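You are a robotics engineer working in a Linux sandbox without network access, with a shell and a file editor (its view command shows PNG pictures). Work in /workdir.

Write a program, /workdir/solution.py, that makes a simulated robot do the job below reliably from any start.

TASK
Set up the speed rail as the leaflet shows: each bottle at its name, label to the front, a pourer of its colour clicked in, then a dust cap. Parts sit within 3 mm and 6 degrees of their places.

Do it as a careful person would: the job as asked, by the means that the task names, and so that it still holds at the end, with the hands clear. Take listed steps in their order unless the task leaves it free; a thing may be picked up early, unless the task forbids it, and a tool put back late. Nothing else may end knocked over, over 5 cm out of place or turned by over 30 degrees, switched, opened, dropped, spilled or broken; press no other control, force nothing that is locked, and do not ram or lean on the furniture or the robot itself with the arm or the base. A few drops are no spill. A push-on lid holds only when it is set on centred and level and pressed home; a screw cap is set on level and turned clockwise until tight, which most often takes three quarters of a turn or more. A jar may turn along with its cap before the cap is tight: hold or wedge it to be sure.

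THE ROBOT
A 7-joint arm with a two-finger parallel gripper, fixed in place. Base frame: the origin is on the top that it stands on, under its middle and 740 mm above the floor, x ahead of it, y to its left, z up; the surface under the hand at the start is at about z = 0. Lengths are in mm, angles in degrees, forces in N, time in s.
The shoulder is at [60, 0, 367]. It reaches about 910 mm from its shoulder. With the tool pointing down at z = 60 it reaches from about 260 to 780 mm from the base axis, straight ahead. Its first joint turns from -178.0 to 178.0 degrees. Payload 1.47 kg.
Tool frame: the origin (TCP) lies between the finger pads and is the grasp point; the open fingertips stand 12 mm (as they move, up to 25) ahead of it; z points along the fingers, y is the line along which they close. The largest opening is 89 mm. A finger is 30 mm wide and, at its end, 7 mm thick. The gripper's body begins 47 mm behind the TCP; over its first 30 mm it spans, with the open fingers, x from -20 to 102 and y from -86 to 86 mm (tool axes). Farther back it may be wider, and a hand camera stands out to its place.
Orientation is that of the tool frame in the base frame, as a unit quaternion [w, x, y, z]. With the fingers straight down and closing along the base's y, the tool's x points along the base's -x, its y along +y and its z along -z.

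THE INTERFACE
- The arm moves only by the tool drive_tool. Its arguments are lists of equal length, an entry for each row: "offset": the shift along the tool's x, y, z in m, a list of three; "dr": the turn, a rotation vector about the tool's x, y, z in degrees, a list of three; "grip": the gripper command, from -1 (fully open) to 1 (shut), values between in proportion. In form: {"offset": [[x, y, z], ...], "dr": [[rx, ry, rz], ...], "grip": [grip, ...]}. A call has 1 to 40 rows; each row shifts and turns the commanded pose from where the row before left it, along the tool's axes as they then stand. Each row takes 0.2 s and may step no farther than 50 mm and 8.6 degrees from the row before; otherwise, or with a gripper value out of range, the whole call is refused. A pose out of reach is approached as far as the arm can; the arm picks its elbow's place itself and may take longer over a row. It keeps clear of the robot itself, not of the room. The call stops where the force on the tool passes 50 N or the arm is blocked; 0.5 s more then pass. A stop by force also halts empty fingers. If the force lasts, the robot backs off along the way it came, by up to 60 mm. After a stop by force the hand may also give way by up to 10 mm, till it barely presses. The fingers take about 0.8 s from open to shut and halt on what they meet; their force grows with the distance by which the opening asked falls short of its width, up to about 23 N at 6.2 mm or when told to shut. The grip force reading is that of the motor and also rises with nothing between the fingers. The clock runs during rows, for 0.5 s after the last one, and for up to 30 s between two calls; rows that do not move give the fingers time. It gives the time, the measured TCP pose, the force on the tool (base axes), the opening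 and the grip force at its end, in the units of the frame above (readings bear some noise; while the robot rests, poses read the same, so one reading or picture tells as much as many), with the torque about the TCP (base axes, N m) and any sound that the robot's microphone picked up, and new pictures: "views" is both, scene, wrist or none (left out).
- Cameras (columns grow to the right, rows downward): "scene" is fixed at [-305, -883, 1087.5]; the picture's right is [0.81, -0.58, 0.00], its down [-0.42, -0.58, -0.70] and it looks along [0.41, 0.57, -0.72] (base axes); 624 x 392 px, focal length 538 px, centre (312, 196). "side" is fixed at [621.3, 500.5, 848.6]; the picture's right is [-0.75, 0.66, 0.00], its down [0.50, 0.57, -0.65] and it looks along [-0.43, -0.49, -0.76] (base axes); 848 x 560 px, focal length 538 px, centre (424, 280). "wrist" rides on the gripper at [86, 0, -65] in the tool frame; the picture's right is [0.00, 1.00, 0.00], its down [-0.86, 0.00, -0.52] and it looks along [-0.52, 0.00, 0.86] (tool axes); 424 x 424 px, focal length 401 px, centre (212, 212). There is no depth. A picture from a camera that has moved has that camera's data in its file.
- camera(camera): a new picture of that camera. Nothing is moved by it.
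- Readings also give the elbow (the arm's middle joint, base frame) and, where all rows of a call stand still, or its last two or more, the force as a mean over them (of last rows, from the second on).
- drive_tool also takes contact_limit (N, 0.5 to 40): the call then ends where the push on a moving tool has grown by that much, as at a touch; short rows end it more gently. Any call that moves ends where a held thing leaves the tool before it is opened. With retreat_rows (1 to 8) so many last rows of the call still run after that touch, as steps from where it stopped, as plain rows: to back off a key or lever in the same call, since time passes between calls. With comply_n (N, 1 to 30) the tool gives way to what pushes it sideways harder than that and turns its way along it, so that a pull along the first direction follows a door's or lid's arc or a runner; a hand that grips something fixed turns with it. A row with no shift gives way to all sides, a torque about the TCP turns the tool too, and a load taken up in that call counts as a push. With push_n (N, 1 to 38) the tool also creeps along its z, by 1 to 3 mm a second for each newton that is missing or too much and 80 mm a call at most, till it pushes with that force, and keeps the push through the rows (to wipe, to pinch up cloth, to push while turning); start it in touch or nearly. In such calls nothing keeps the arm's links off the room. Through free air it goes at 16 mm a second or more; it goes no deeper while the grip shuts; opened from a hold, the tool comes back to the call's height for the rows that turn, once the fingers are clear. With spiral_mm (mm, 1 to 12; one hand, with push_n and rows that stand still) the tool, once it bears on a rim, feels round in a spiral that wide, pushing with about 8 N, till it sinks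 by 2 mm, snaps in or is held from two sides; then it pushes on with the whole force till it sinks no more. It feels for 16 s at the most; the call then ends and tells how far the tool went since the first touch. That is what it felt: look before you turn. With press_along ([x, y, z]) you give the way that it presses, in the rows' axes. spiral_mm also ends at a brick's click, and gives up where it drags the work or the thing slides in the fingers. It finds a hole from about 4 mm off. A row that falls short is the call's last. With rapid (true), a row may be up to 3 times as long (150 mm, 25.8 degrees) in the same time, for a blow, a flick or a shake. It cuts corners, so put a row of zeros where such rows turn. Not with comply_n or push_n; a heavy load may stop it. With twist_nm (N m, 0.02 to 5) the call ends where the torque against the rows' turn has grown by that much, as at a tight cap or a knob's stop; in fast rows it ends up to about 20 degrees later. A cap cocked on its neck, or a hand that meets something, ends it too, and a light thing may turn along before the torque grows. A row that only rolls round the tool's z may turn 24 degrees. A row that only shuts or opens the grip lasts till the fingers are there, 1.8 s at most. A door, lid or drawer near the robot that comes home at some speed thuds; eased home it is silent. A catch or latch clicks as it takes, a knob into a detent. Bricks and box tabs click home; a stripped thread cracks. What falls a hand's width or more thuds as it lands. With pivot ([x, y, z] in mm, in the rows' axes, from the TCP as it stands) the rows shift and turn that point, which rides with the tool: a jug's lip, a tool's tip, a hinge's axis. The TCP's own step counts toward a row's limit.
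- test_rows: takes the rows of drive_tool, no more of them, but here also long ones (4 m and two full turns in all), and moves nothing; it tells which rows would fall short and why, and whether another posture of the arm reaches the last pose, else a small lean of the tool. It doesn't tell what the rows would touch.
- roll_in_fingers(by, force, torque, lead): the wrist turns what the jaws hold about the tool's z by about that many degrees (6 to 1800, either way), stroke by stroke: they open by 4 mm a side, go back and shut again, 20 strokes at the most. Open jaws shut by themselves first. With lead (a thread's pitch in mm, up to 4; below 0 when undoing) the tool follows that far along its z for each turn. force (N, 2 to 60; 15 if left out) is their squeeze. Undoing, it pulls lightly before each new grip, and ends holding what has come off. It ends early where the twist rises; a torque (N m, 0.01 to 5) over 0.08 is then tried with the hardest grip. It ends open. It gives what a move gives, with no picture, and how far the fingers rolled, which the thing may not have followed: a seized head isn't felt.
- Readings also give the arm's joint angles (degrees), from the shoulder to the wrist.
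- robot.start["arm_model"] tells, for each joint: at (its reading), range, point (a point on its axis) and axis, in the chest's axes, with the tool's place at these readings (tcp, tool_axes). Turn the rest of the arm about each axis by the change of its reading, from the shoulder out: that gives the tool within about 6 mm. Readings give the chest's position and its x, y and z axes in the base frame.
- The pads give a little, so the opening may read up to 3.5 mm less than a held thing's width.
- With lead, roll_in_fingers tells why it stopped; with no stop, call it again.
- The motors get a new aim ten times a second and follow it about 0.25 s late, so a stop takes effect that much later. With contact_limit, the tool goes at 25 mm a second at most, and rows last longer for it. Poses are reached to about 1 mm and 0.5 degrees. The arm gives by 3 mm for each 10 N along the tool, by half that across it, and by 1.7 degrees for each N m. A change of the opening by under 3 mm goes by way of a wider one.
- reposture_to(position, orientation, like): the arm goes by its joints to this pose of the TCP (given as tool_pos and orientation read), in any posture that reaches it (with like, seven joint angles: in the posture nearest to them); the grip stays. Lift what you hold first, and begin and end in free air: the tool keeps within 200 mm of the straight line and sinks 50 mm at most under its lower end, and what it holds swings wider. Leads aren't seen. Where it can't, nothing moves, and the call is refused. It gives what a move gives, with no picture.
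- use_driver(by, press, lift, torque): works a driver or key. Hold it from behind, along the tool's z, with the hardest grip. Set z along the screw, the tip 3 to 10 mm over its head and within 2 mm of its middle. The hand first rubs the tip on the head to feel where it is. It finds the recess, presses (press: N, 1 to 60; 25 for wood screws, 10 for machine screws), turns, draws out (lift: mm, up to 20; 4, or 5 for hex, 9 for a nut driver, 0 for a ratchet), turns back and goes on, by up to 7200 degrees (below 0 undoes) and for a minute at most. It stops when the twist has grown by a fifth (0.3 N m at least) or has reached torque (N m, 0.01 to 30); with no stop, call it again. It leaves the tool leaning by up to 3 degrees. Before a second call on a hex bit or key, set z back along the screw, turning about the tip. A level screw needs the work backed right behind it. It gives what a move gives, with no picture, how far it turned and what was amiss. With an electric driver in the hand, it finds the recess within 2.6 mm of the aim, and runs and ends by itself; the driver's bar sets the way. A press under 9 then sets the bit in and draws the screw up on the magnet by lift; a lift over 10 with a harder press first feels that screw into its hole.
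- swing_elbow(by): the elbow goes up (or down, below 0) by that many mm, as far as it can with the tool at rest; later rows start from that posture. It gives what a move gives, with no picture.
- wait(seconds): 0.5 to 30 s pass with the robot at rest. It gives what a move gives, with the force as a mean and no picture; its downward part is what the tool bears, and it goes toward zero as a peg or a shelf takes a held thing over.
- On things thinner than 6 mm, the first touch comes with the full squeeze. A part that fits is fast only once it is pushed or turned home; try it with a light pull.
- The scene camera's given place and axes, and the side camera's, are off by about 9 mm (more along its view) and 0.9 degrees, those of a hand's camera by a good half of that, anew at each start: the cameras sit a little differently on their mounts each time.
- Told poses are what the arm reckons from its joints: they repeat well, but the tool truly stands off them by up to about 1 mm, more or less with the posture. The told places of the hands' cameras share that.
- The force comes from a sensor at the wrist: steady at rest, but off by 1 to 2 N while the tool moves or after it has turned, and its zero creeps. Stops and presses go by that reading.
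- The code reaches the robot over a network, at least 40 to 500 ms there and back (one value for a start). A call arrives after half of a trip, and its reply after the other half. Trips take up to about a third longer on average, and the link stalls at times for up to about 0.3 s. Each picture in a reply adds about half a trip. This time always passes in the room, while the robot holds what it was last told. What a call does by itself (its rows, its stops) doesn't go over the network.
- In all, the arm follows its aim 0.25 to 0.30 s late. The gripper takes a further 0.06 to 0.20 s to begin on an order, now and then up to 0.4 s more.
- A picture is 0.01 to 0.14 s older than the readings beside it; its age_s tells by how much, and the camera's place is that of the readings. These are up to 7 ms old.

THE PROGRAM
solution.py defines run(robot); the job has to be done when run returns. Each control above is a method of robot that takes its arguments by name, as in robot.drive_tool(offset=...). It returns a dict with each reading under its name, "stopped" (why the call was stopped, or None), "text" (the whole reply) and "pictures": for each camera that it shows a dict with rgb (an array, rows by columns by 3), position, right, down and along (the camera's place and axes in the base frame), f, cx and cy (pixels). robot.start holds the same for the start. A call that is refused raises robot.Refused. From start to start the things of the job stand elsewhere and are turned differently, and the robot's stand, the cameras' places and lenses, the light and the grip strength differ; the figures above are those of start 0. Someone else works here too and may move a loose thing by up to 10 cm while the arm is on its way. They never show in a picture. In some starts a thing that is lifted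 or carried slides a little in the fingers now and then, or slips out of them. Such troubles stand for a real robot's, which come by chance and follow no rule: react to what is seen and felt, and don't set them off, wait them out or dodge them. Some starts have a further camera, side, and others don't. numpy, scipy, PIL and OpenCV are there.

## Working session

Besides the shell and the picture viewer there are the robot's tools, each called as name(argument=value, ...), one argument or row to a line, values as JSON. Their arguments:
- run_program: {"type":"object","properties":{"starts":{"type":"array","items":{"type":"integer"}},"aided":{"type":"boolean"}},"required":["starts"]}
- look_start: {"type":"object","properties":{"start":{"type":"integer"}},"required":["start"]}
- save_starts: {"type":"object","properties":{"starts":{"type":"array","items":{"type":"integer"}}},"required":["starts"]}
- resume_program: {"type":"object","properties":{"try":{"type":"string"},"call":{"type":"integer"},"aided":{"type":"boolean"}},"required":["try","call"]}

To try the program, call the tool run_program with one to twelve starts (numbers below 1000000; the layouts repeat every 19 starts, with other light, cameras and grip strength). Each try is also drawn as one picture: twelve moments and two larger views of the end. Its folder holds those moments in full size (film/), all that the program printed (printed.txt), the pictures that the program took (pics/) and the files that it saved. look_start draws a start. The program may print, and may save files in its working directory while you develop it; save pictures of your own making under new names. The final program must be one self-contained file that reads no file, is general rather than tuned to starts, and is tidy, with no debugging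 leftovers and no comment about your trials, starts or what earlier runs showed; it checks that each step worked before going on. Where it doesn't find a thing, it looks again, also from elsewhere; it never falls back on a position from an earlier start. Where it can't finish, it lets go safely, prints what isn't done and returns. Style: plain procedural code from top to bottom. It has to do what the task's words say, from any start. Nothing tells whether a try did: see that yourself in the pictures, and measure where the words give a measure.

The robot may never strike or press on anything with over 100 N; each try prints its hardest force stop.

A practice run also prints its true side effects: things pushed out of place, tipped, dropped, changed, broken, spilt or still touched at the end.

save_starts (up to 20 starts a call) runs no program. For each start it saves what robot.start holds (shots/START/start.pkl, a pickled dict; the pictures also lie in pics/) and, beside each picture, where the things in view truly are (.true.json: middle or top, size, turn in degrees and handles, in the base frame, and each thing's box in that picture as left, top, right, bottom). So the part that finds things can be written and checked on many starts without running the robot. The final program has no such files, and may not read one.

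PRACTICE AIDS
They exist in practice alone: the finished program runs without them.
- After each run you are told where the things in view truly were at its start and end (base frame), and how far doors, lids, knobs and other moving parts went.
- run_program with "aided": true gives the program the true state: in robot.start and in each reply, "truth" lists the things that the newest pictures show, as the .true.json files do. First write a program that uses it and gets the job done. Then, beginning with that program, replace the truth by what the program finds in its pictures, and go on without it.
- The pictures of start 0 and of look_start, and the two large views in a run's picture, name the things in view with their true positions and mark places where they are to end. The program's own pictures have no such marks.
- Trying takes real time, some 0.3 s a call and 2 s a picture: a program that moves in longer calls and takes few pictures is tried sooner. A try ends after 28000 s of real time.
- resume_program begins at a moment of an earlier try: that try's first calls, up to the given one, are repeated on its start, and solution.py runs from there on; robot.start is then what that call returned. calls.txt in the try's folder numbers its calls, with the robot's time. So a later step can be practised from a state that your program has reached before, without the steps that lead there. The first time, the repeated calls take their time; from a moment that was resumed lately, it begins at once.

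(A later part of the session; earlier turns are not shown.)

```bash
cd /workdir; cat dev/p3_steps.py
```

```text
# ---------------------------------------------------------------- taking stock

def survey(robot, pattern):
    """Views of the whole table; each pattern looks from other places."""
    radius, height, lean, shift = ((370, 520, -28, 0), (480, 450, -8, 12), (440, 480, -42, -12))[pattern]
    set_opening(robot, OPEN)
    views = []
    for angle in np.arange(-98, 99, 28) * (1 if azimuth(hand['pose'][0]) < 0 else -1) + shift:
        travel(robot, polar(angle, radius, height), attitude(angle, lean))
        views.append(take_view(robot, height + 70))
    return views


def measure_room(robot):
    """Find the rail, the leaflet and the camera's true mount; tells whether the rail was found."""
    views = []
    for pattern in range(3):
        views += survey(robot, pattern)
        room.update(white=table_white(views[:8]), mount=np.zeros(6))
        room.update(rail=find_rail(views), leaflet=find_leaflet(views))
        if room['rail'] is None or not calibrate(views):
            continue
        list_parts(views)
        mouths, back = wells(room['rail']), room['rail'][2] + 90
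        stations = [(mouths[1], 330, 70, 0), (mouths[1], 300, 0, 15), (mouths.mean(0), 360, 0, -10),
                    (mouths[4], 300, 0, 15), (mouths[4], 330, -70, 0)]
        close = [look_at(robot, target, distance, [back + aside], lean)
                 for target, distance, aside, lean in stations[::1 if hand['pose'][0][1] > 0 else -1]]
        if calibrate(close + views):
            room['leaflet'] = find_leaflet(views) or room['leaflet']
            list_parts(views)
            return True
    return False


def list_parts(views):
    """Make anew the list of the parts that are not yet in place."""
    wanted = [(kind, colour) for kind in ('bottle', 'pourer') for well, colour in enumerate(COLOURS)
              if (kind, well) not in room['seated']]
    room['loose'] = [part for kind, colour in wanted for part in find(kind, colour, views)[:1]]
    room['loose'] += find('cap', 'black', views)[:sum(('cap', well) not in room['seated'] for well in range(6))]
    room.update(views=views, stale=False)


def forget(part):
    room['loose'] = [other for other in room['loose'] if other is not part]


def locate(robot, kind, well):
    """The loose part that this well needs, freshly measured from two sides, and the views of it."""
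    colour, patterns = 'black' if kind == 'cap' else COLOURS[well], [0, 1, 2]
    for _ in range(14):
        known = [part for part in room['loose'] if (part['kind'], part['colour']) == (kind, colour)]
        if patterns and (room['stale'] or not known):
            list_parts(survey(robot, patterns.pop(0)))
            continue
        if not known:
            break
        guess = min(known, key=lambda part: span(middle(part) - wells(room['rail'])[well]) + 1000 * (tilt(part) > 30))
        spot, standing = middle(guess), tilt(guess) < 30
        set_opening(robot, max(hand['width'], 45) if standing and kind != 'bottle' else OPEN)
        distance, aside = (310, 55) if kind == 'bottle' else (260, 35)
        aside *= -1 if hand['joints'][6] > 0 else 1
        views = [look_at(robot, spot, distance, [azimuth(spot) + side], skip=[guess]) for side in (aside, -aside)]
        forget(guess)
        found = [part for part in find(kind, colour, views, spot, 30 if standing else 130)
                 if all(span(middle(part) - middle(other)) > 15 for other in known if other is not guess)]
        part = min(found, key=lambda part: span(middle(part) - spot), default=None)
        if part:
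            room['loose'].append(part)
        if part and span(middle(part) - spot) < (12 if standing else 30):
            if kind == 'cap' and tilt(part) > 30:
                point_cap_closed_end_first(robot, part, views)
            return part, views
        room['stale'] = standing or not part
    return None, []


def point_cap_closed_end_first(robot, cap, views):
    """Make a lying cap's axis run from its dark bore to its closed end."""
    for lean in (15, 8, 22, None):
        ahead, behind = [bore_darkness(cap, way, views) for way in (1, -1)]
        if abs(ahead - behind) > 0.6 or (lean is None and ahead != behind):
            if ahead > behind:
                cap.update(foot=2 * middle(cap) - cap['foot'], axis=-cap['axis'])
            return
        ways = np.array([way for way, seen in ((1, ahead), (-1, behind)) if not seen] or [1, -1])[:, None]
        if lean is not None:
            ends = middle(cap) + 20 * ways * cap['axis']
            views.append(look_at(robot, ends, 240, bearing(ways * cap['axis']), lean, [cap]))
    raise RuntimeError("the lying cap's ends can't be seen")


def read_label(robot, bottle, views):
    """Note the way the label faces, looking from further sides; tells whether an edge of it came into plain view."""
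    for lean in (10, 0, -8, 15, None):
        bottle['facing'], exact = label_bearing(bottle, views)
        if exact or lean is None:
            return exact
        edges = bottle['facing'] + np.array([-1, 1]) * LABEL_HALF_ANGLE
        spots = bottle['foot'] + 26 * toward(edges) + 85 * UP
        views = views + [look_at(robot, spots, 250, edges + [-8, 8], lean, [bottle])]
        bottle.update(refine(bottle, views, freedoms([1, 1, 0.05], [0, 0, 0]), 4))


def free_spots(near):
    """Bare places on the table with room around them, the handiest first."""
    spots = polar(*np.mgrid[-100:101:4, 320:521:25].reshape(2, -1), 0.0)
    patches = spots[:, None] + np.concatenate([r * toward(np.arange(0, 360, 30.0)) for r in (20, 45, 70)])
    bare, seen = 0, 0.01
    for view in room['views']:
        pixels = project(view, patches)
        rgb, free = sample(view['rgb'], pixels) / room['white'], sample(view['free'], pixels)
        bare, seen = bare + free * (rgb.min(2) > 0.68) * (np.ptp(rgb, axis=2) < 0.045), seen + free
    worth = (np.minimum(room_distance(spots + 25 * UP), 130) - 0.12 * span(spots - near)
             - 500 * (bare / seen < 0.4).mean(1))
    return spots[np.argsort(-worth)[:25]]


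# ---------------------------------------------------------------- choosing a grasp

def grasp_poses(part, headings, lean, hold=None):
    """Tool poses that put the pads round the part, and the part's width between them."""
    shape, rotations = SHAPES[part['kind']], attitude(headings, lean)
    if tilt(part) < 30:
        height, width = shape['standing']
        return np.tile(part['foot'] + height * part['axis'], (len(headings), 1)), rotations, width
    height, width, depth = shape['lying']
    height, width = hold or (height, width)
    spot = part['foot'] + height * part['axis']
    lowest = finger_reach(width) * np.cos(np.radians(lean)) + 15 * abs(np.sin(np.radians(lean)))
    pad = [np.clip(lean / 2, -12, 12), 0, finger_reach(width) - 4]
    return at_height(spot - rotations @ pad, max(spot[2] - depth, 2.5) + lowest), rotations, width


def upright_poses(load, foot, headings):
    """Tool poses that hold the load upright with its foot there."""
    rotations = attitude(headings, lean_for(load['axis']))
    return foot - rotations @ load['foot'], rotations


def seat_of(kind, well):
    below = room['seated'].get(('pourer', well)) or room['seated'].get(('bottle', well))
    return at_height(below['foot'] if below and kind != 'bottle' else wells(room['rail'])[well], SHAPES[kind]['seat'])


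def parts_in(well):
    return [part for (_, place), part in room['seated'].items() if place == well]


def plan_transfer(part, well, facing=None):
    """The best grasp that lets the part go straight to its seat: (pose, width, heading there), or None."""
    back, standing = room['rail'][2] + 90, tilt(part) < 30
    ring = np.arange(-180, 180, 6.0)
    headings = ring + (facing or 0) if standing else np.array([bearing(-part['axis'])])
    best, plan = np.inf, None
    for lean, effort in ((18, 0), (10, 0.4), (27, 0.6), (0, 1)) if standing else ((-45, 0), (-36, 0), (-27, 0), (-15, 0)):
        places, rotations, width = grasp_poses(part, headings, lean)
        load = into_tool(part, places[0], rotations[0])
        if lean_for(load['axis']) > 66:
            continue
        costs = effort + pose_costs(places, rotations, width + GAPE, [part])[:, None] + np.abs(ring) / 90
        costs += pose_costs(*upright_poses(load, seat_of(part['kind'], well), back + ring), width + GAPE,
                            [part] + parts_in(well))
        costs += np.abs(wrap(headings - azimuth(places)))[:, None] / 400
        if facing is not None:
            askew = np.abs(wrap(facing + 180 + ring - headings[:, None]))
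            costs += (askew > 1) * (4 + askew / 12)
        pick, put = np.unravel_index(costs.argmin(), costs.shape)
        if costs[pick, put] < best:
            best, plan = costs[pick, put], ((places[pick], rotations[pick]), width, back + ring[put])
    return plan


def plan_rearranging(part):
    """The best grasp of a lying part, to stand a bottle up or else to lay it elsewhere: (pose, width, stands)."""
    shape, options = SHAPES[part['kind']], []
    ways, skews = np.repeat([180, 0], 5), np.tile([0, -12, 12, -24, 24], 2)
    for rank, (height, width, across) in enumerate(shape['holds']):
        for lean in (-45, -38, -25, -12, 0, 12, 22):
            places, rotations, _ = grasp_poses(part, bearing(part['axis']) + across + ways + skews, lean, (height, width))
            for place, rotation, way, skew in zip(places, rotations, ways, skews):
                stands = part['kind'] == 'bottle' and (rank, way, skew) == (0, 180, 0) and lean < -30
                cost = pose_costs(place[None], rotation[None], width + GAPE + abs(skew) / 2, [part])[0]
                cost += 5 * was_blocked(place, rotation) + (not stands) * (4 + rank + abs(skew) / 10 + abs(lean) / 50)
                options.append((cost, ((place, rotation), width, abs(skew) / 2, stands)))
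    cost, plan = min(options, key=lambda option: option[0])
    if np.isinf(cost):
        raise RuntimeError(f"the hand can't get at the lying {part['kind']}")
    return plan


def was_blocked(place, rotation):
    """How often much the same grasp has already come to nothing."""
    return sum(span(place - p) < 25 and abs(rotation[:, 1] @ r[:, 1]) > 0.9 for p, r in room['blocked'])


# ---------------------------------------------------------------- handling

def held():
    return out_of_tool(hand['load'], *hand['pose'])


def pick_up(robot, part, views, pose, width, wider=0.0):
    """Look once more from just above the part, then close the fingers on it."""
    place, rotation = pose
    set_opening(robot, width + GAPE + wider)
    travel(robot, place + 52 * UP, rotation)
    view = take_view(robot, 200)
    now = refine(part, [view], freedoms([3, 3, 0.05], [0, 0, 0]), 6)
    if now['support'] < 0.5 or span(now['foot'] - part['foot']) > 4.5:
        raise RuntimeError(f"the {part['kind']} is no longer where it was")
    now = settle(part, views + [view], 3)
    place = place + (middle(now) - middle(part)) * [1, 1, tilt(part) < 30]
    room['blocked'].append(pose)
    if not drive(robot, [(place + 40 * UP, rotation), (place, rotation)], contact_limit=6):
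        if hand['pose'][0][2] > place[2] + 3:
            raise RuntimeError(f"the hand met something on its way down to the {part['kind']}")
        shift_by(robot, 3 * UP)
    load = into_tool(now, *hand['pose'])
    if abs(load['axis'][1]) < 0.7:
        load.update(foot=load['foot'] * [1, 0, 1], axis=unit(load['axis'] * [1, 0, 1]))
    set_opening(robot, 0)
    if abs(hand['width'] - width) > 4.5:
        raise RuntimeError(f"the fingers did not close on the {part['kind']}")
    room['blocked'].pop()
    hand['load'] = load
    forget(part)


def let_go(robot):
    """Open the fingers and rise clear; gives the part as it was left."""
    part, hand['load'] = held(), None
    set_opening(robot, hand['width'] + GAPE)
    shift_by(robot, 55 * UP, step=20)
    return part


def set_down(robot, upright):
    """Put the load on a free spot of the table: standing, or lying in a way that suits the next grasp."""
    load, headings = hand['load'], np.arange(0, 360, 10.0)
    rotations = attitude(headings, lean_for(load['axis'] if upright else hand['pose'][1][2]))
    feet, axes = rotations @ load['foot'], rotations @ load['axis']
    heights, radii = np.array(SHAPES[load['kind']]['solid']).T
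    lowest = feet[0, 2] + (heights * axes[0, 2] - radii * span(axes[0])).min()
    options = []
    for rank, spot in enumerate(free_spots(hand['pose'][0])):
        places = at_height(spot - rotations @ middle(load), -lowest)
        costs = pose_costs(places, rotations, hand['width'] + GAPE) + rank / 15
        if not upright:
            costs += np.minimum(pose_costs(at_height(places, 30.0), attitude(bearing(-axes), -45), 60), 9)
        options.append((costs.min(), places[costs.argmin()], rotations[costs.argmin()]))
    cost, place, rotation = min(options, key=lambda option: option[0])
    if np.isinf(cost):
        raise RuntimeError('there is no free spot on the table')
    travel(robot, place + 25 * UP, rotation)
    shift_by(robot, -32 * UP, step=2, contact_limit=4)
    room['loose'].append(let_go(robot))


def hover(robot, well, heading, height):
    """Hold the load upright with its foot that high over its seat, and line the two up by a picture."""
    kind = hand['load']['kind']
    place, rotation = upright_poses(hand['load'], seat_of(kind, well) + height * UP, heading)
    if not is_at(place, rotation, 40):
        travel(robot, place + 25 * UP, rotation)
    drive(robot, [(place, rotation)], step=12)
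    view = take_view(robot, 150)
    doubt = 3 if abs(lean_for(hand['load']['axis'])) > 30 else 0.5 if kind == 'cap' else 1
    seen = refine(held(), [view], freedoms([doubt, 0.3, doubt], [0, doubt / 2, 0], hand['pose'][1]), 7)
    if seen['support'] > 0.55:
        hand['load'] = into_tool(seen, *hand['pose'])
    if kind != 'bottle':
        below = room['seated']['bottle' if kind == 'pourer' else 'pourer', well]
        seen = refine(below, [view], freedoms([1.5, 1.5, 0.05], [0, 0, 0]), 4)
        if seen['support'] > 0.55:
            below['foot'] = seen['foot']
    goal = upright_poses(hand['load'], seat_of(kind, well) + (height - 4) * UP, heading)
    drive(robot, [(goal[0] + hand['aim'][0] - hand['pose'][0], goal[1])])
    shift_by(robot, (goal[0] - hand['pose'][0]) * 0.7 - 2 * UP)


def above_seat():
    return held()['foot'][2] - SHAPES[hand['load']['kind']]['seat']


def lower_to(robot, height, force):
    """Lower the load's foot to that height over its seat, feeling for the opening if it lands on a rim."""
    if not shift_by(robot, (height - above_seat()) * UP, step=3, contact_limit=force) and above_seat() > max(height + 3, 10):
        note(robot.drive_tool(offset=[[0, 0, 0]] * 3, dr=[[0, 0, 0]] * 3, grip=[1] * 3, push_n=8, spiral_mm=5,
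                              press_along=(-hand['pose'][1][2]).tolist()))
        hand['aim'] = hand['pose']
        if above_seat() > height + 3:
            shift_by(robot, (height - above_seat()) * UP, step=3, contact_limit=force)
    return above_seat() < max(height, 0) + 6


def insert(robot, well, heading):
    """Bring the load down to its seat, lining it up anew if it does not go in; a pourer is pressed till it clicks."""
    kind = hand['load']['kind']
    start, end, force = dict(bottle=(50, -5, 6), pourer=(31, 7, 4), cap=(46, -2, 3))[kind]
    for _ in range(3):
        hover(robot, well, heading, start)
        hand['heard'] = ''
        if lower_to(robot, end, force):
            for press in (12, 20, 30):
                if kind == 'pourer' and 'snap' not in hand['heard']:
                    shift_by(robot, -(above_seat() + press / 4) * UP, step=2, contact_limit=press)
            if kind != 'pourer' or 'snap' in hand['heard'] or above_seat() < 2:
                return
        shift_by(robot, (start - above_seat()) * UP, step=8)
    raise RuntimeError(f'the {kind} does not go in')


# ---------------------------------------------------------------- the steps

def square_label(robot, well):
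    """Turn the bottle in its well until its label faces the front."""
    bottle, front = room['seated']['bottle', well], room['rail'][2] - 90
    for _ in range(5):
        exact, facing = read_label(robot, bottle, []), bottle['facing']
        if bottle['support'] < 0.45:
            raise RuntimeError('the bottle is not in its well')
        if exact and abs(wrap(facing - front)) < 3:
            return True
        plan = plan_transfer(bottle, well, facing)
        if plan is None:
            break
        pose, width, heading = plan
        pick_up(robot, bottle, [], pose, width)
        first = heading_of(hand['pose'][1])
        swing = wrap(heading - front + 180) - wrap(first - front + 180)
        sweep = first + np.linspace(0, swing, 2 + int(abs(swing) / 6))
        drive(robot, zip(*upright_poses(hand['load'], seat_of('bottle', well) + 4 * UP, sweep)))
        shift_by(robot, -8 * UP, step=2, contact_limit=6)
        let_go(robot)
        bottle.update(facing=facing + swing, foot=seat_of('bottle', well))
    return False


def is_seated(robot, part, well):
    """Whether a picture, from here or else from either side, shows this pourer or cap in its place."""
    for aside in (None, 35, -35):
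        view = take_view(robot, 160) if aside is None else look_at(
            robot, middle(part), 200, [room['rail'][2] + 90 + aside], 20, parts_in(well))
        if part['kind'] == 'cap':
            if looks_black(part, view):
                return True
        else:
            seen = refine(part, [view], freedoms([0.1, 0.1, 2], [0, 0, 0]), 5)
            if seen['support'] > 0.55 and abs(seen['foot'][2] - part['foot'][2]) < 2.5:
                return True
    return False


def try_to_fit(robot, part, views, well):
    """Take the part a step toward its place: True once it is there, None if it was only made ready."""
    kind, standing = part['kind'], tilt(part) < 30
    if kind == 'bottle' and standing:
        read_label(robot, part, views)
    facing = part.get('facing')
    plan = plan_transfer(part, well, facing) if standing or kind != 'bottle' else None
    if not standing and (plan is None or was_blocked(*plan[0])):
        pose, width, wider, stands = plan_rearranging(part)
        pick_up(robot, part, views, pose, width, wider)
        shift_by(robot, 60 * UP, step=15)
        set_down(robot, stands)
        return None
    if plan is None:
        raise RuntimeError(f"the hand can't get at the {kind}")
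    pose, width, heading = plan
    pick_up(robot, part, views, pose, width)
    shift_by(robot, 50 * UP, step=15)
    insert(robot, well, heading)
    part = dict(let_go(robot), foot=seat_of(kind, well), axis=UP)
    room['seated'][kind, well] = part
    if kind == 'bottle':
        part['facing'] = facing + heading - heading_of(pose[1])
        return square_label(robot, well)
    if not is_seated(robot, part, well):
        raise RuntimeError(f'the {kind} is not seen in its place')
    return True


def free_hand(robot):
    """After a setback: put down what is held, open the fingers and rise."""
    if hand['load']:
        try:
            shift_by(robot, 60 * UP, step=15)
            set_down(robot, tilt(held()) < 30)
        except (RuntimeError, robot.Refused):
            if hand['load']:
                drop, hand['load'], room['stale'] = hand['pose'][0][2], None, True
                shift_by(robot, -drop * UP, step=5, contact_limit=5)
    set_opening(robot, min(max(hand['width'] + 8, 30), OPEN))
    shift_by(robot, 55 * UP, step=20)


def fit_part(robot, kind, well):
    """Get this well's bottle, pourer or cap into place, beginning anew after each setback."""
    for _ in range(9):
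        try:
            part, views = locate(robot, kind, well)
            if part is None:
                print(f'No {kind} for {SYRUPS[well]} is to be seen.')
                return False
            done = try_to_fit(robot, part, views, well)
            if done is not None:
                return done
        except (RuntimeError, robot.Refused) as setback:
            print(f'{SYRUPS[well]} {kind}: {setback}')
            room['seated'].pop((kind, well), None)
            free_hand(robot)
    return False


def run(robot):
    hand.clear()
    hand.update(grip=-1.0, load=None, heard='')
    room.update(mount=np.zeros(6), rail=None, leaflet=None, loose=[], seated={}, blocked=[], stale=False)
    note(robot.start)
    shift_by(robot, UP * max(0, 400 - hand['pose'][0][2]))
    if not measure_room(robot):
        print('Nothing is done: the rail was not found.')
        return
    undone = []
    for kind, below in (('bottle', None), ('pourer', 'bottle'), ('cap', 'pourer')):
        for well in np.argsort(span(wells(room['rail']) - SHOULDER)).tolist():
            if (below and (below, well) not in room['seated']) or not fit_part(robot, kind, well):
                undone.append(f'{SYRUPS[well]} {kind}')
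    shift_by(robot, UP * max(0, 360 - hand['pose'][0][2]))
    print('Not done: ' + ', '.join(undone) if undone else 'The speed rail is set up.')
```

```bash
cd /workdir; cat dev/p1_vision.py
```

```text
# ---------------------------------------------------------------- pictures

def make_view(picture, position, rotation, opening, distance):
    """A hand-camera picture with its told pose and a mask of what the fingers leave free."""
    axes = Rotation.from_matrix(np.array([picture['right'], picture['down'], picture['along']]).T).as_matrix()
    view = dict(rgb=np.asarray(picture['rgb'], np.float32), axes=axes, f=picture['f'],
                place=position + axes @ [0, -40.0, -100.1], tool=(position, rotation), scale=picture['f'] / distance,
                centre=np.array([picture['cx'], picture['cy']]) - 0.5)
    view['free'] = np.ones(view['rgb'].shape[:2], np.float32)
    tip = finger_reach(opening)
    for side in (-1, 1):
        for inner, outer, back, front in ((-1, 9, -38, 1), (3, 18, -45, -15), (-1, 60, -60, -36)):
            box = np.array([[x, side * (opening / 2 + y), tip + z]
                            for x in (-16, 16) for y in (inner, outer) for z in (back, front)])
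            corners = project(view, position + box @ rotation.T)
            cv2.fillConvexPoly(view['free'], cv2.convexHull(corners.astype(np.int32)), 0)
    return view


def camera_pose(view, mount=None):
    mount = room['mount'] if mount is None else mount
    return view['place'] + view['axes'] @ mount[:3], view['axes'] @ turn(mount[3:])


def project(view, points, mount=None):
    eye, axes = camera_pose(view, mount)
    local = (points - eye) @ axes
    return view['centre'] + view['f'] * local[..., :2] / np.maximum(local[..., 2:], 1)


def sample(image, pixels):
    where = [pixels[..., 1], pixels[..., 0]]
    if image.ndim == 2:
        return ndimage.map_coordinates(image, where, order=1)
    return np.stack([ndimage.map_coordinates(image[..., k], where, order=1, mode='nearest') for k in range(3)], -1)


def table_white(views):
    pixels = np.concatenate([view['rgb'][::4, ::4].reshape(-1, 3) for view in views])
    light = pixels.sum(1)
    low, high = np.percentile(light, [50, 90])
    return np.median(pixels[(light >= low) & (light <= high)], 0)


def colour_map(view, kind, colour, upright):
    """How well each pixel fits such a part, from 0 to 1. Upright bottles mirror the table and look pale."""
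    key = kind, colour, bool(upright and kind == 'bottle')
    if key not in view:
        rgb = cv2.GaussianBlur(view['rgb'], (0, 0), 1.0) / room['white']
        hue, sat, val = cv2.split(cv2.cvtColor(rgb.astype(np.float32), cv2.COLOR_RGB2HSV))
        ground = ndimage.grey_closing(val, int(3.6 * SHAPES[kind]['core'][2] * view['scale']))
        darker = ramp(val / (ground + 0.01), 0.85, 0.68)
        if colour == 'black':
            fit = darker * ramp(val, 0.6, 0.45) * ramp(sat * val, 0.11, 0.07)
        else:
            centre, width, pale, strong = BROWN_PLASTIC if (kind, colour) == ('pourer', 'brown') else HUES[colour]
            least = pale if key[2] else strong
            fit = ramp(np.abs(wrap(hue - centre)), 1.2 * width, 0.8 * width) * ramp(sat, 0.75 * least, 1.2 * least)
        if colour == 'brown':
            fit *= (0.4 + 0.6 * darker) * ramp(val, 0.8, 0.63) * ramp(sat * val, 0.38, 0.29)
        if colour == 'orange':
            fit *= ramp(sat * val, 0.18, 0.26)
        view[key] = ndimage.grey_closing(fit, int(22 * view['scale'])) if kind == 'bottle' else fit
    return view[key]


def edge_profiles(view, points, tangents, reach):
    """Pixels and normals of outline points, with the edge strength at half-pixel steps across them."""
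    pixels = project(view, points)
    along = unit(project(view, points + 0.2 * tangents) - pixels)
    normals = along[:, ::-1] * [1, -1]
    steps = np.arange(-2 * reach, 2 * reach + 1) / 2
    lines = pixels[:, None] + steps[:, None] * normals[:, None]
    rgb = sum(sample(view['rgb'], lines + k * along[:, None]) for k in (-1, 0, 1)) / 3
    slope = ndimage.gaussian_filter1d(np.sqrt(rgb / room['white'] + 0.02), 1.4, axis=1, order=1, mode='nearest')
    return pixels, normals, 100 * np.linalg.norm(slope, axis=2) * sample(view['free'], lines)


def nearest_edges(strength, expected, width):
    """For each profile, the offset of the best edge near the expected one, and a weight for it."""
    steps = (np.arange(1, strength.shape[1] - 1) - strength.shape[1] // 2) / 2
    left, mid, right = strength[:, :-2], strength[:, 1:-1], strength[:, 2:]
    miss = (steps - np.reshape(expected, (-1, 1))) / width
    worth = mid * (mid > left) * (mid >= right) * (left * right > 0) * np.exp(-miss ** 2 / 2) * (np.abs(miss) < 2)
    best = np.arange(len(mid)), worth.argmax(1)
    bend = np.minimum(left[best] - 2 * mid[best] + right[best], -1e-6)
    offsets = steps[best[1]] + np.clip((left[best] - right[best]) / bend / 4, -0.25, 0.25)
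    return offsets, ramp(mid[best], 0.5, 2.0) * (worth[best] > 0)


# ---------------------------------------------------------------- the rail, the camera's mount, the leaflet

def find_rail(views):
    """The rail's (x, y, yaw) from its row of six round wells, or None."""
    cell = 2.0
    xs, ys = np.arange(-200, 800, cell), np.arange(-700, 700, cell)
    plane = np.stack(np.meshgrid(xs, ys, RAIL_SIZE[2:], indexing='ij'), -1)[:, :, 0]
    total, count = 0, 0.5
    for view in views:
        pixels = project(view, plane)
        grey = sample(np.log(view['rgb'].mean(2) / room['white'].mean() + 0.1), pixels)
        free = ndimage.minimum_filter(sample(view['free'], pixels), 7)
        slope = np.stack([ndimage.gaussian_filter(grey, 1.2, order=o) * free for o in ((1, 0), (0, 1))], -1)
        sharp, across, ring = ramp(span(slope), 0.006, 0.02), unit(slope), 0
        for ray in toward(np.arange(0, 360, 15.0))[:, :2]:
            shift = np.round(-ray * WELL_RADIUS / cell).astype(int)
            ring = ring + np.roll(sharp * ramp(np.abs(across @ ray), 0.88, 0.97), shift, (0, 1)) / 24
        whole = ndimage.minimum_filter(free, int(1.5 * WELL_RADIUS / cell))
        total, count = total + whole * ndimage.maximum_filter(ring, 13), count + whole
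    roundness = ndimage.gaussian_filter(total / count, 2.5)
    best, rail, yaws = 0.18, None, np.arange(0, 360, 0.5)
    for peak in np.argwhere((roundness == ndimage.maximum_filter(roundness, 15)) & (roundness > 0.3)):
        for first in range(3):
            row = peak + toward(yaws)[:, None, :2] * (np.arange(0, 5.1, 0.5)[:, None] - first) * WELL_PITCH / cell
            along = sample(roundness, row[..., ::-1])
            scores = (along[:, ::2].mean(1) + along[:, ::2].min(1)) / 2 - along[:, 1::2].mean(1)
            k = scores.argmax()
            if scores[k] > best:
                best, rail = scores[k], np.append(row[k].mean(0) * cell + [xs[0], ys[0]], yaws[k])
    if rail is not None:
        rail[2] = wrap(rail[2] + 180 * (abs(wrap(rail[2] + 90 - azimuth(at_height(rail, 0)))) > 90))
    return rail


def calibrate(views):
    """Fit the rail and the camera's mount together, to the wells' rims and the open fingers' edges."""
    angles = np.arange(0, 6 * 360, 7.5)
    still = dict(views[0], rgb=np.median([view['rgb'] for view in views], 0))
    still['free'] = np.ones_like(still['free'])
    position, rotation = still['tool']
    marks = np.array([[(15, side * (47.5 + k), 10.7), (3 * k, side * 43.35, 9)]
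                      for side in (-1, 1) for k in (-1, 0, 1)]).reshape(-1, 3) @ rotation.T + position
    mark_lines = np.tile(rotation.T[[1, 0]], (6, 1))

    def rims(rail):
        return np.repeat(wells(rail), len(angles) // 6, 0) + WELL_RADIUS * toward(rail[2] + angles)

    def misfit(x):
        return np.concatenate([x[:3] / 8, x[3:6] / 0.8] + [
            ((project(view, marks if view is still else rims(x[6:]), x[:6]) - found) * normals).sum(1) * weights
            for view, found, normals, weights in seen])

    for width in (12, 8, 5, 3, 2, 2):
        seen, rays = [], toward(room['rail'][2] + angles)
        for view in views + [still]:
            points, lines = (marks, mark_lines) if view is still else (rims(room['rail']), np.cross(UP, rays))
            search = max(width, 6) if view is still else width
            pixels, normals, strength = edge_profiles(view, points, lines, search + 2)
            offsets, weights = nearest_edges(strength, 0, search)
            if view is still:
                weights = weights * (width < 8) / 2
            elif width < 4:
                weights = weights * ((unit(camera_pose(view)[0] - points) * rays).sum(1) > -0.1) / 2
            seen.append((view, pixels + offsets[:, None] * normals, normals, weights))
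        fit = least_squares(misfit, np.append(room['mount'], room['rail']), loss='soft_l1', f_scale=width / 8)
        room['mount'], room['rail'] = fit.x[:6], fit.x[6:]
    errors = np.abs(fit.fun[fit.fun != 0])
    return len(errors) > 300 and np.median(errors) < 0.2 and np.linalg.norm(room['mount'][:3]) < 40


def raised_spots(views):
    """Places above the table of the small marks that two neighbouring views both show."""
    sift, seen, spots = cv2.SIFT_create(800, contrastThreshold=0.02), [], [np.zeros((0, 3))]
    for view in views:
        grey = np.clip((view['rgb'] / room['white']).mean(2) * 200, 0, 255).astype(np.uint8)
        marks, looks = sift.detectAndCompute(grey, view['free'].astype(np.uint8))
        if marks:
            eye, axes = camera_pose(view)
            rays = np.array([np.append(mark.pt - view['centre'], view['f']) for mark in marks]) @ axes.T
            seen.append((eye, unit(rays), unit(looks)))
    for (eye_a, rays_a, looks_a), (eye_b, rays_b, looks_b) in zip(seen, seen[1:]):
        planes = unit(np.cross(eye_b - eye_a, rays_a))
        alike = looks_a @ looks_b.T * (np.abs(planes @ rays_b.T) < 0.006)
        rays_b = rays_b[alike.argmax(1)]
        crossing = np.cross(rays_a, rays_b)
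        depths = (np.cross(eye_b - eye_a, rays_b) * crossing).sum(1) / ((crossing ** 2).sum(1) + 1e-12)
        spots.append((eye_a + depths[:, None] * rays_a)[alike.max(1) > 0.75])
    spots = np.concatenate(spots)
    return spots[(spots[:, 2] > 15) & (spots[:, 2] < 300) & (span(spots - SHOULDER) > 300)]


def find_leaflet(views):
    """The slanted board of the leaflet as a box (middle, axes, half sizes), or None."""
    spots, flat = raised_spots(views), []
    if len(spots) < 20:
        return None
    for a, b, c in spots[np.random.default_rng(0).integers(len(spots), size=(1500, 3))]:
        normal = unit(np.cross(b - a, c - a))
        near = spots[np.abs((spots - a) @ normal) < 3]
        if 0.3 < abs(normal[2]) < 0.7 and len(near) > len(flat):
            flat = near
    if len(flat) < 20:
        return None
    flat = flat[np.argsort(np.sort(cdist(flat, flat), 1)[:, 4])[:int(0.92 * len(flat))]]
    normal = np.linalg.svd(flat - flat.mean(0))[2][2]
    normal = normal * np.sign(normal[2])
    across = unit(np.cross(UP, normal))
    upward = np.cross(normal, across)
    places = (flat - flat.mean(0)) @ across
    centre = flat.mean(0) + across * (places.min() + places.max()) / 2
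    centre += upward * (LEAFLET_SIZE[1] / 2 - centre[2] / upward[2])
    half_width = max(LEAFLET_SIZE[0] - 20 - np.ptp(places) / 2, LEAFLET_SIZE[0] / 2)
    return centre, np.array([across, upward, normal]).T, np.array([half_width + 10, LEAFLET_SIZE[1] / 2, 4])


# ---------------------------------------------------------------- finding and measuring parts

def colour_scores(kind, colour, middles, axes, views):
    """For each guess, how much more of the colour lies inside the core's outline than around it."""
    low, high, radius = SHAPES[kind]['core']
    half = (high - low) / 2
    arc = np.radians([20, 65, 115, 160, 200, 245, 295, 340])
    sideways = np.append(np.cos(arc), [1, 1, 1, -1, -1, -1])[:, None]
    endways = np.append(np.sin(arc), np.zeros(6))[:, None]
    lengthways = np.append(np.sign(np.sin(arc)), [-0.6, 0, 0.6] * 2)[:, None]
    total, count = 0, 0.15
    for view in views:
        sight = unit(camera_pose(view)[0] - middles)
        side = unit(np.cross(axes, sight))
        end = np.cross(axes, side) * np.sign((axes * sight).sum(1, keepdims=True))
        fit, means, shares = colour_map(view, kind, colour, np.all(axes[:, 2] > 0.85)), [], []
        for margins in ((-0.6, -0.22), (0.3,)):
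            points = np.concatenate([
                middles[:, None] + axes[:, None] * lengthways * max(half + m * radius, 0)
                + (side[:, None] * sideways + end[:, None] * endways) * radius * (1 + m) for m in margins], 1)
            pixels = project(view, points)
            free = sample(view['free'], pixels)
            means.append((sample(fit, pixels) * free).sum(1) / (free.sum(1) + 1e-6))
            shares.append(free.mean(1))
        crossing = middles + sight * np.maximum(90 - middles[:, 2:], 0) / np.maximum(sight[:, 2:], 0.1)
        weight = ramp(np.minimum(*shares), 0.4, 0.9) * (box_distance(crossing, PLATE) > 5)
        total, count = total + weight * (means[0] - means[1]), count + weight
    return total / count


def search(kind, colour, views, around=SHOULDER, radius=800.0):
    """Likely parts of that kind and colour within the radius, standing or lying; the best first."""
    low, high, girth = SHAPES[kind]['core']
    steps = np.arange(-radius, radius + 1, girth / 3)
    grid = np.stack(np.meshgrid(steps, steps, [0.0], indexing='ij'), -1).reshape(-1, 3)
    grid = grid[span(grid) <= radius] + at_height(around, 0)
    grid = grid[box_distance(grid + 50 * UP, PLATE) > -15]
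    guesses = []
    floors = [3.0] if kind == 'bottle' else [1.0, TRAY_HEIGHT]
    stances = [((low + high) / 2, [UP]), (girth, toward(np.arange(0, 180, 10.0)))]
    for height, axes in [(floor + height, axes) for floor in floors for height, axes in stances]:
        middles = grid + height * UP
        total, count = 0, 0.15
        for view in views:
            size = girth * view['scale']
            fit = colour_map(view, kind, colour, axes[0][2]) * view['free']
            blob = ndimage.uniform_filter(fit, int(size)) - 0.8 * ndimage.uniform_filter(fit, int(6 * size))
            pixels = project(view, middles)
            total, count = total + sample(blob, pixels), count + sample(view['free'], pixels)
        likely = np.argsort(-total / count)[:1200]
        middles = middles[likely[(total / count)[likely] > 0.15]]
        for axis in axes:
            scores = colour_scores(kind, colour, middles, np.tile(axis, (len(middles), 1)), views)
            guesses += [(score, place, axis) for score, place in zip(scores, middles) if score > 0.25]
    found = []
    for score, place, axis in sorted(guesses, key=lambda guess: -guess[0]):
        if all(span(place - middle(part)) > 2.2 * girth or axis[2] != part['axis'][2] for part in found):
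            found.append(dict(kind=kind, colour=colour, foot=place - axis * (low + high) / 2, axis=axis, score=score))
            if len(found) == (30 if kind == 'cap' else 6):
                break
    return found


def outline(part, eye):
    """Points on the part's edges that the eye can see, with their tangents."""
    shape, axis = SHAPES[part['kind']], part['axis']
    heights, radii = np.array(shape['solid']).T
    eye_height = (eye - part['foot']) @ axis
    near = unit(eye - part['foot'] - eye_height * axis)
    frame = np.array([near, np.cross(axis, near), axis])
    eye = frame @ (eye - part['foot'])
    points, tangents = [], []
    for height, radius in shape['rims'] + (shape['sole'] if tilt(part) > 30 else []):
        rays = toward(np.linspace(0, 360, int(2.4 * radius), endpoint=False))
        points.append(radius * rays + height * UP)
        tangents.append(np.cross(UP, rays))
    for low, low_radius, high, high_radius in shape['flanks'] + (shape['shank'] if tilt(part) > 30 else []):
        z, r = np.linspace([low, low_radius], [high, high_radius], 3 + int((high - low) / 6)).T
        taper = (r[-1] - r[0]) / (high - low)
        cosine = (r + taper * (eye[2] - z)) / max(eye[0], 1e-6)
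        grazed = np.abs(cosine) < 0.9
        for side in (-1, 1):
            rays = toward(side * np.degrees(np.arccos(cosine[grazed])))
            points.append(r[grazed, None] * rays + z[grazed, None] * UP)
            tangents.append(UP + taper * rays)
    points, tangents = np.concatenate(points), np.concatenate(tangents)
    way = points[:, None] + unit(eye - points)[:, None] * np.geomspace(1, 60, 16)[:, None]
    seen = (span(way) > np.interp(way[..., 2], heights, radii, left=0, right=0) - 0.15).all(1)
    return part['foot'] + points[seen] @ frame, tangents[seen] @ frame


def freedoms(shifts, turns, frame=np.eye(3)):
    """The ways in which a part may be off, each as large as is likely, along and about a frame's axes."""
    return np.diag(np.append(shifts, turns).astype(float)) @ np.kron(np.eye(2), frame.T)


def refine(part, views, ways, slack=5.0):
    """The part moved so that its outline lies on the pictures' edges; 'support' is the share that does."""
    centre, amounts = middle(part), np.zeros(len(ways))
    for width in (None, None, 2.0, 1.5, 1.0, 1.0):
        change = amounts @ ways
        spin = turn(change[3:])
        moved = dict(part, foot=centre + change[:3] + spin @ (part['foot'] - centre), axis=spin @ part['axis'])
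        rows, gaps, trust, support = [np.zeros((0, len(ways)))], [[]], [[]], []
        for view in views:
            eye = camera_pose(view)[0]
            points, tangents = outline(moved, eye)
            free = sample(view['free'], project(view, points)) > 0.9
            if free.sum() < max(10, 0.2 * len(free)):
                continue
            points, tangents = points[free], tangents[free]
            reach = 0 if width else int(slack * view['f'] / np.linalg.norm(eye - centre)) + 1
            pixels, normals, strength = edge_profiles(view, points, tangents, reach + 4)
            shifts = np.mgrid[-reach:reach + 1, -reach:reach + 1].reshape(2, -1).T
            shifts = shifts[span(shifts) <= reach]
            columns = np.round(2 * (shifts @ normals.T + reach + 4)).astype(int)
            votes = np.sqrt(np.minimum(strength, 5))[np.arange(len(points)), columns].mean(1)
            shift = shifts[np.argmax(votes * (1 - 0.15 * span(shifts) / max(reach, 1)))]
            offsets, weights = nearest_edges(strength, normals @ shift, width or 1.5)
            motions = ways[:, None, :3] + np.cross(np.radians(ways[:, None, 3:]), points - middle(moved))
            rows.append(((project(view, points + 0.01 * motions) - pixels) * normals).sum(2).T * 100)
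            gaps.append(offsets)
            trust.append(weights)
            support.append(np.mean(weights * (np.abs(offsets) < 0.6 + 200 / np.linalg.norm(eye - centre))))
        rows, gaps, trust = np.concatenate(rows), np.concatenate(gaps), np.concatenate(trust)
        weights = trust
        for _ in range(4):
            step = np.linalg.solve(rows.T * weights @ rows + np.eye(len(ways)), rows.T * weights @ gaps - amounts)
            weights = trust / (1 + (gaps - rows @ step) ** 2)
        amounts = amounts + step
    moved['support'] = np.mean(support) if support else 0.0
    moved['score'] = colour_scores(part['kind'], part['colour'], middle(moved)[None], moved['axis'][None], views)[0]
    return moved


def settle(part, views, slack=5.0):
    """Refine a part that stands or lies at rest."""
    if tilt(part) < 30:
        return refine(part, views, freedoms([6, 6, 1.5], [0, 0, 0]), slack)
    for _ in range(2):
        part = refine(part, views, freedoms([6, 6, 0.7], [0, 1.2, 8], turn(UP * bearing(part['axis']))), slack)
    return part


def merit(part):
    return part['score'] * part['support']


def spout_bearing(pourer, views):
    """The way that a lying pourer points, from its black cork to its spout."""
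    side = unit(np.cross(pourer['axis'], UP))
    patch = np.array([z * pourer['axis'] + y * side for z in range(12, 24, 2) for y in (-5, -4, 4, 5)])
    ahead, behind = [sum(sample(view['rgb'], project(view, middle(pourer) + way * patch)).mean() for view in views)
                     for way in (1, -1)]
    return bearing(pourer['axis']) + 180 * (ahead < behind)


def find(kind, colour, views, around=SHOULDER, radius=800.0):
    """The parts of that kind and colour which the views show within the radius; the surest first."""
    parts = []
    for guess in search(kind, colour, views, around, radius):
        near = sorted(views, key=lambda view: np.linalg.norm(project(view, middle(guess)) - view['centre']))[:3]
        axes, half = [guess['axis']], np.linalg.norm(middle(guess) - guess['foot'])
        if tilt(guess) > 30 and kind == 'bottle':
            axes.append(-guess['axis'])
        if tilt(guess) > 30 and kind == 'pourer':
            axes = [unit(toward(spout_bearing(guess, near) + skew) + rise * UP) for rise in (0, 0.36) for skew in (-8, 0, 8)]
        parts += [settle(dict(guess, foot=middle(guess) - half * axis, axis=axis), near, 15 if kind == 'bottle' else 5)
                  for axis in axes]
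    found = []
    for part in sorted(parts, key=merit, reverse=True):
        if merit(part) < SHAPES[kind]['least'] or any(span(middle(part) - middle(other)) < 18 for other in found):
            continue
        rivals = [colour_scores(kind, rival, middle(part)[None], part['axis'][None], views)[0]
                  for rival in COLOURS if rival != colour]
        if kind == 'cap' or part['score'] > max(rivals):
            found.append(part)
    return found


def label_bearing(bottle, views):
    """The way that a standing bottle's label faces, and whether an edge of it was seen to make that exact."""
    angles = np.arange(0, 360, 0.5)
    rings = bottle['foot'] + 26.1 * toward(angles) + np.array([82, 85, 88, 91, 93, 100, 102])[:, None, None] * UP
    evidence, edges = np.zeros(len(angles)), []
    for view in views:
        eye, pixels = camera_pose(view)[0], project(view, rings)
        off = wrap(angles - bearing(eye - bottle['foot']))
        paleness = (sample(view['rgb'], pixels) / room['white']).min(2)
        band, bare = np.sort(paleness[:5], 0)[2:].mean(0), paleness[5:].mean(0)
        paper = ramp((band - bare) / (band + 0.05), 0.1, 0.35)
        seen = (np.abs(off) < 56) * sample(view['free'], pixels).min(0) * (sight_gap(rings[1], eye, [bottle]) > 1)
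        evidence += seen * (paper - 0.5)
        slope = ndimage.gaussian_filter1d(paleness[:5].mean(0), 3, order=1, mode='wrap')
        edges.append((off, slope * seen, ndimage.minimum_filter1d(seen, 49, mode='wrap') > 0.9))
    votes = ndimage.uniform_filter1d(evidence, int(4 * LABEL_HALF_ANGLE), mode='wrap')
    votes = ndimage.gaussian_filter1d(votes, 3, mode='wrap') + 0.1 * ndimage.gaussian_filter1d(votes, 100, mode='wrap')
    if 'facing' in bottle:
        votes += 0.02 * np.cos(np.radians(angles - bottle['facing']))
    rough = angles[votes.argmax()]
    errors, weights = [], []
    for off, slope, plain in edges:
        for side in (-1, 1):
            miss = wrap(angles - rough - side * LABEL_HALF_ANGLE)
            k = np.argmax(-side * slope * (np.abs(miss) < 8))
            if -side * slope[k] > 0.008 and abs(miss[k]) < 7 and plain[k]:
                errors.append(miss[k])
                weights.append(np.cos(np.radians(off[k])) ** 4)
    return (rough + np.average(errors, weights=weights), True) if errors else (rough, False)


def bore_darkness(cap, way, views):
    """How much one end of a cap looks like its bore, from -1 to 1; 0 if no view shows that end."""
    end, votes = middle(cap) + way * 20.5 * cap['axis'], []
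    spread = np.linspace(-1, 1, 7)[:, None]
    for view in views:
        eye = camera_pose(view)[0]
        sight = unit(eye - end)
        if way * sight @ cap['axis'] > 0.33 and sight_gap(end[None], eye, [cap])[0] > 0:
            side = unit(np.cross(sight, cap['axis']))
            flank = middle(cap) + 9 * np.cross(cap['axis'], side) + 12 * spread * cap['axis']
            face, flank = [sample(view['rgb'], project(view, spots)).mean() for spots in (end + 3 * spread * side, flank)]
            votes.append(2 * ramp(face / (flank + 0.1), 0.33, 0.1) - 1)
    return np.mean(votes) if votes else 0.0


def looks_black(cap, view):
    """Whether the view shows nothing but black where the cap would hide the steel spout."""
    side = unit(np.cross(cap['axis'], camera_pose(view)[0] - cap['foot']))
    pixels = project(view, np.array([cap['foot'] + z * cap['axis'] + y * side
                                     for z in range(6, 32, 2) for y in range(-4, 5)]))
    light = (sample(view['rgb'], pixels) / room['white']).max(1)
    return sample(view['free'], pixels).mean() > 0.8 and np.median(light) < 0.45 and np.ptp(light) < 0.25
```

```bash
cd /workdir; cat dev/arm.py dev/hooks.py dev/drop.py dev/chk.py; ls runs | tail -30
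```

```text
from off import *
M=pickle.load(open(sorted(glob.glob('/workdir/shots/*/start.pkl'))[0],'rb'))['arm_model']
M={k:np.array(v,float) for k,v in M.items()}
def fk(q):
    R=np.eye(3); t=np.array([0,0,367.1]); ax=[];pt=[]
    for a,p,d in zip(unit(M['axis']),M['point'],q-M['at']):
        ax.append(R@a); pt.append(R@p+t); r=cv2.Rodrigues(a*np.radians(d))[0]; t=t+R@(p-r@p); R=R@r
    P=R@M['tcp']+t; ax=np.array(ax)
    return P,R@M['tool_axes'].T,np.vstack([np.cross(ax,P-np.array(pt)).T/1000,ax.T])
def follow(q,poses,W=np.ones(7),sub=2):
    q=np.array(q,float); Q=[]; p0,r0,_=fk(q)
    for p1,r1 in poses:
        sp=cv2.Rodrigues(r1@r0.T)[0].ravel(); n=sub*(int(max(np.linalg.norm(p1-p0)/45,np.linalg.norm(sp)/0.146))+1)
        for k in range(1,n+1):
            p=p0+(p1-p0)*k/n; r=cv2.Rodrigues(sp*k/n)[0]@r0
            for it in range(2):
                P,R,J=fk(q); e=np.append((p-P)/1000,cv2.Rodrigues(r@R.T)[0].ravel())
                q+=np.degrees(W*(J.T@np.linalg.solve(J*W@J.T+1e-6*np.eye(6),e)))
            Q.append(q.copy())
        p0,r0=p1,r1
    return np.array(Q)
def transfers(pat):
    for d in sorted(glob.glob('/workdir/runs/%s*/'%pat)):
        sh=load(d)
        for a,b in zip(sh,sh[1:]):
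            if a['tag']=='pick_up' and b['tag']=='hover' and b['call']-a['call']<=7 and abs(lean_for(b['R'][2]))<30:
                for x in (a,b): x.pop('pic',0)
                yield d,a,b
def sim(a,b,q=None,W=np.ones(7)):
    room.update(b['room']); q=a['q'] if q is None else q
    hand.update(aim=(a['p'],a['R']),pose=(a['p'],a['R']),joints=q,load=b['load'],width=b['w'])
    return follow(q,route(b['p']+25*UP,b['R'])+[(b['p'],b['R'])],W)
if __name__=='__main__':
    T=list(transfers('01[34]')); pickle.dump(T,open('/workdir/tmp/T.pkl','wb')); E=[]
    for d,a,b in T:
        q=sim(a,b)[-1]; nat=posture(b['p'][None],b['R'][None])[0][0]; E.append([np.abs(q-b['q']).max(),np.abs(nat-b['q']).max()])
        if E[-1][1]>75: print(d[-8:],a['n'],a['q'].round(),b['q'].round(),q.round())
    E=np.array(E); print(len(E),np.percentile(E,[50,90,99,100],axis=0))


# ==== dev hooks
import pickle, builtins, time, traceback
_D = dict(n=0, clock=0, calls=0, depth=0)
def _log(*a):
    with open('log.txt', 'a') as f: builtins.print('%5.0f c%d' % (_D['clock'], _D['calls']), *a, file=f)
def print(*a): builtins.print(*a); _log('PRINT', *a)
def _fmt(x):
    if isinstance(x, dict) and 'foot' in x: return '%s %s %s t%.0f b%.0f s%.2f/%.2f' % (x['colour'], x['kind'], np.round(x['foot'], 1).tolist(), tilt(x), bearing(x['axis']), x.get('score', 0), x.get('support', 0))
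    if isinstance(x, dict): return 'v%s' % x.get('n', '')
    if isinstance(x, np.ndarray): return 'h%.0f/l%.0f' % (wrap(heading_of(x)), lean_for(x[2])) if x.shape == (3, 3) else str(np.round(x, 1).tolist()) if x.size < 8 else '..'
    if isinstance(x, (list, tuple)): return '[' + ', '.join(map(_fmt, x)) + ']'
    if isinstance(x, (float, np.floating)): return '%.1f' % x
    return '' if hasattr(x, 'drive_tool') else str(x)
def _wrap(name, before=False):
    f = globals()[name]
    def g(*a, **k):
        if before: _log('>', name, _fmt(a))
        r = f(*a, **k)
        if not before: _log(name, _fmt(a), '->', _fmt(r))
        return r
    globals()[name] = g
for _n in ('locate', 'read_label', 'plan_transfer', 'plan_rearranging', 'is_seated', 'lower_to', 'let_go'): _wrap(_n)
for _n in ('fit_part', 'straighten_arm', 'set_down', 'survey'): _wrap(_n, True)
_refine = refine
def refine(part, views, ways, slack=5.0):
    r = _refine(part, views, ways, slack)
    import sys
    who = sys._getframe(1).f_code.co_name
    if who != 'settle': _log('  refine', who, _fmt(views), _fmt(r), 'moved', _fmt(r['foot'] - part['foot']))
    return r
_list = list_parts
def list_parts(views):
    _list(views); _log('parts', _fmt(room['loose']))
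_note = note
def note(reply):
    _D['clock'] = reply['clock']; _D['calls'] += 1
    off = np.linalg.norm(np.array(reply['tool_pos']) - hand['aim'][0]) if 'aim' in hand else 0
    if reply['stopped'] or reply.get('heard') or off > 2.5 or 'out of reach' in reply['text']:
        _log('  !', reply['tool_pos'], 'off %.1f' % off, [int(q) for q in reply['joint angles']], reply['contact_force'], 'w', reply['grip_width'], (reply['stopped'] or '')[:70], reply.get('heard') or '', 'REACH' * ('out of reach' in reply['text']))
    return _note(reply)
def take_view(robot, distance):
    r = robot.camera(camera='wrist'); _D['n'] += 1; _D['calls'] += 1
    import sys
    tag = sys._getframe(1).f_code.co_name
    pickle.dump(dict(pic=r['pictures']['wrist'], p=hand['pose'][0], R=hand['pose'][1], q=hand['joints'], w=hand['width'], truth=r.get('truth'), tag=tag, dist=distance, load=hand['load'], call=_D['calls'],
                     room={k: v for k, v in room.items() if k != 'views'}), open('shot%03d.pkl' % _D['n'], 'wb'))
    return dict(make_view(r['pictures']['wrist'], *hand['pose'], hand['width'], distance), n=_D['n'])
_cross = cross_over
def cross_over(robot, place, rotation):
    q = hand['joints']; r = _cross(robot, place, rotation)
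    if not r or is_twisted(): _log('  CROSS', r, _fmt([q, place, rotation, hand['joints']]))
    return r


# ==== dev only: let the load go at random moments of a carry, to practise the recovery
_drive = drive
_R = {}
def drive(robot, poses, step=45.0, **options):
    poses = list(poses)
    rng = _R.setdefault('rng', np.random.default_rng(int(robot.start['pictures']['wrist']['rgb'].sum())))
    import sys
    who = sys._getframe(1).f_code.co_name
    if hand['load'] and who == 'travel' and rng.random() < dict(bottle=0.2, pourer=0.25, cap=0.25)[hand['load']['kind']] and _R.get('n', 0) < 4:
        k = int(rng.integers(1, len(poses) + 1)); _R['n'] = _R.get('n', 0) + 1
        class Proxy:
            def drive_tool(self, offset, dr, grip, **o):
                g = float(1 - 2 * (hand['width'] + 9) / OPEN)
                return robot.drive_tool(offset=offset, dr=dr, grip=(grip[:-2] + [g, g])[-len(grip):], **o)
        kind, hand['load'] = hand['load']['kind'], None
        _drive(Proxy(), poses[:k], step)
        hand['grip'] = 0.123; room['stale'] = True
        _log('INJECT', kind, _fmt(hand['pose'][0]))
        raise RuntimeError(f'the {kind} slipped out of the fingers')
    return _drive(robot, poses, step, **options)
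from off import *
# end state from the truth stored with the shots, and things that moved without being handled
for d in sorted(glob.glob('/workdir/runs/%s*/' % sys.argv[1])):
    sh = load(d); L = open(d + 'log.txt').read().splitlines(); print(d[14:], L[-1][:110], '| turns', sum('plan_transfer' in l and ' bottle ' in l for l in L) - 6, 'spiral', sum('spiral' in l.lower() for l in L), 'straighten', sum('straighten' in l for l in L), 'cross', sum('CROSS' in l for l in L), 'reach', sum('REACH' in l or 'blocked' in l for l in L))
    last = {}
    for s in sh:
        for t in s['truth'] or []:
            c = np.array(t['centre']); n = t['name']
            if n in last and 'cap' not in n and span(c - last[n]) > 8 and span(c - s['p']) > 30 and abs(c[2] - last[n][2]) < 3: print('   MOVED', n, last[n], c, s['n'])
            last[n] = c
009_start6
010_start0
010_start3
010_start7
010_start9
011_start0
011_start1
012_start19
012_start21
012_start22
012_start24
012_start30
012_start31
012_start32
012_start35
013_start0
013_start19
013_start21
013_start24
013_start32
013_start35
013_start43
013_start48
014_start19
014_start41
014_start42
014_start44
014_start45
014_start47
015_start44
```

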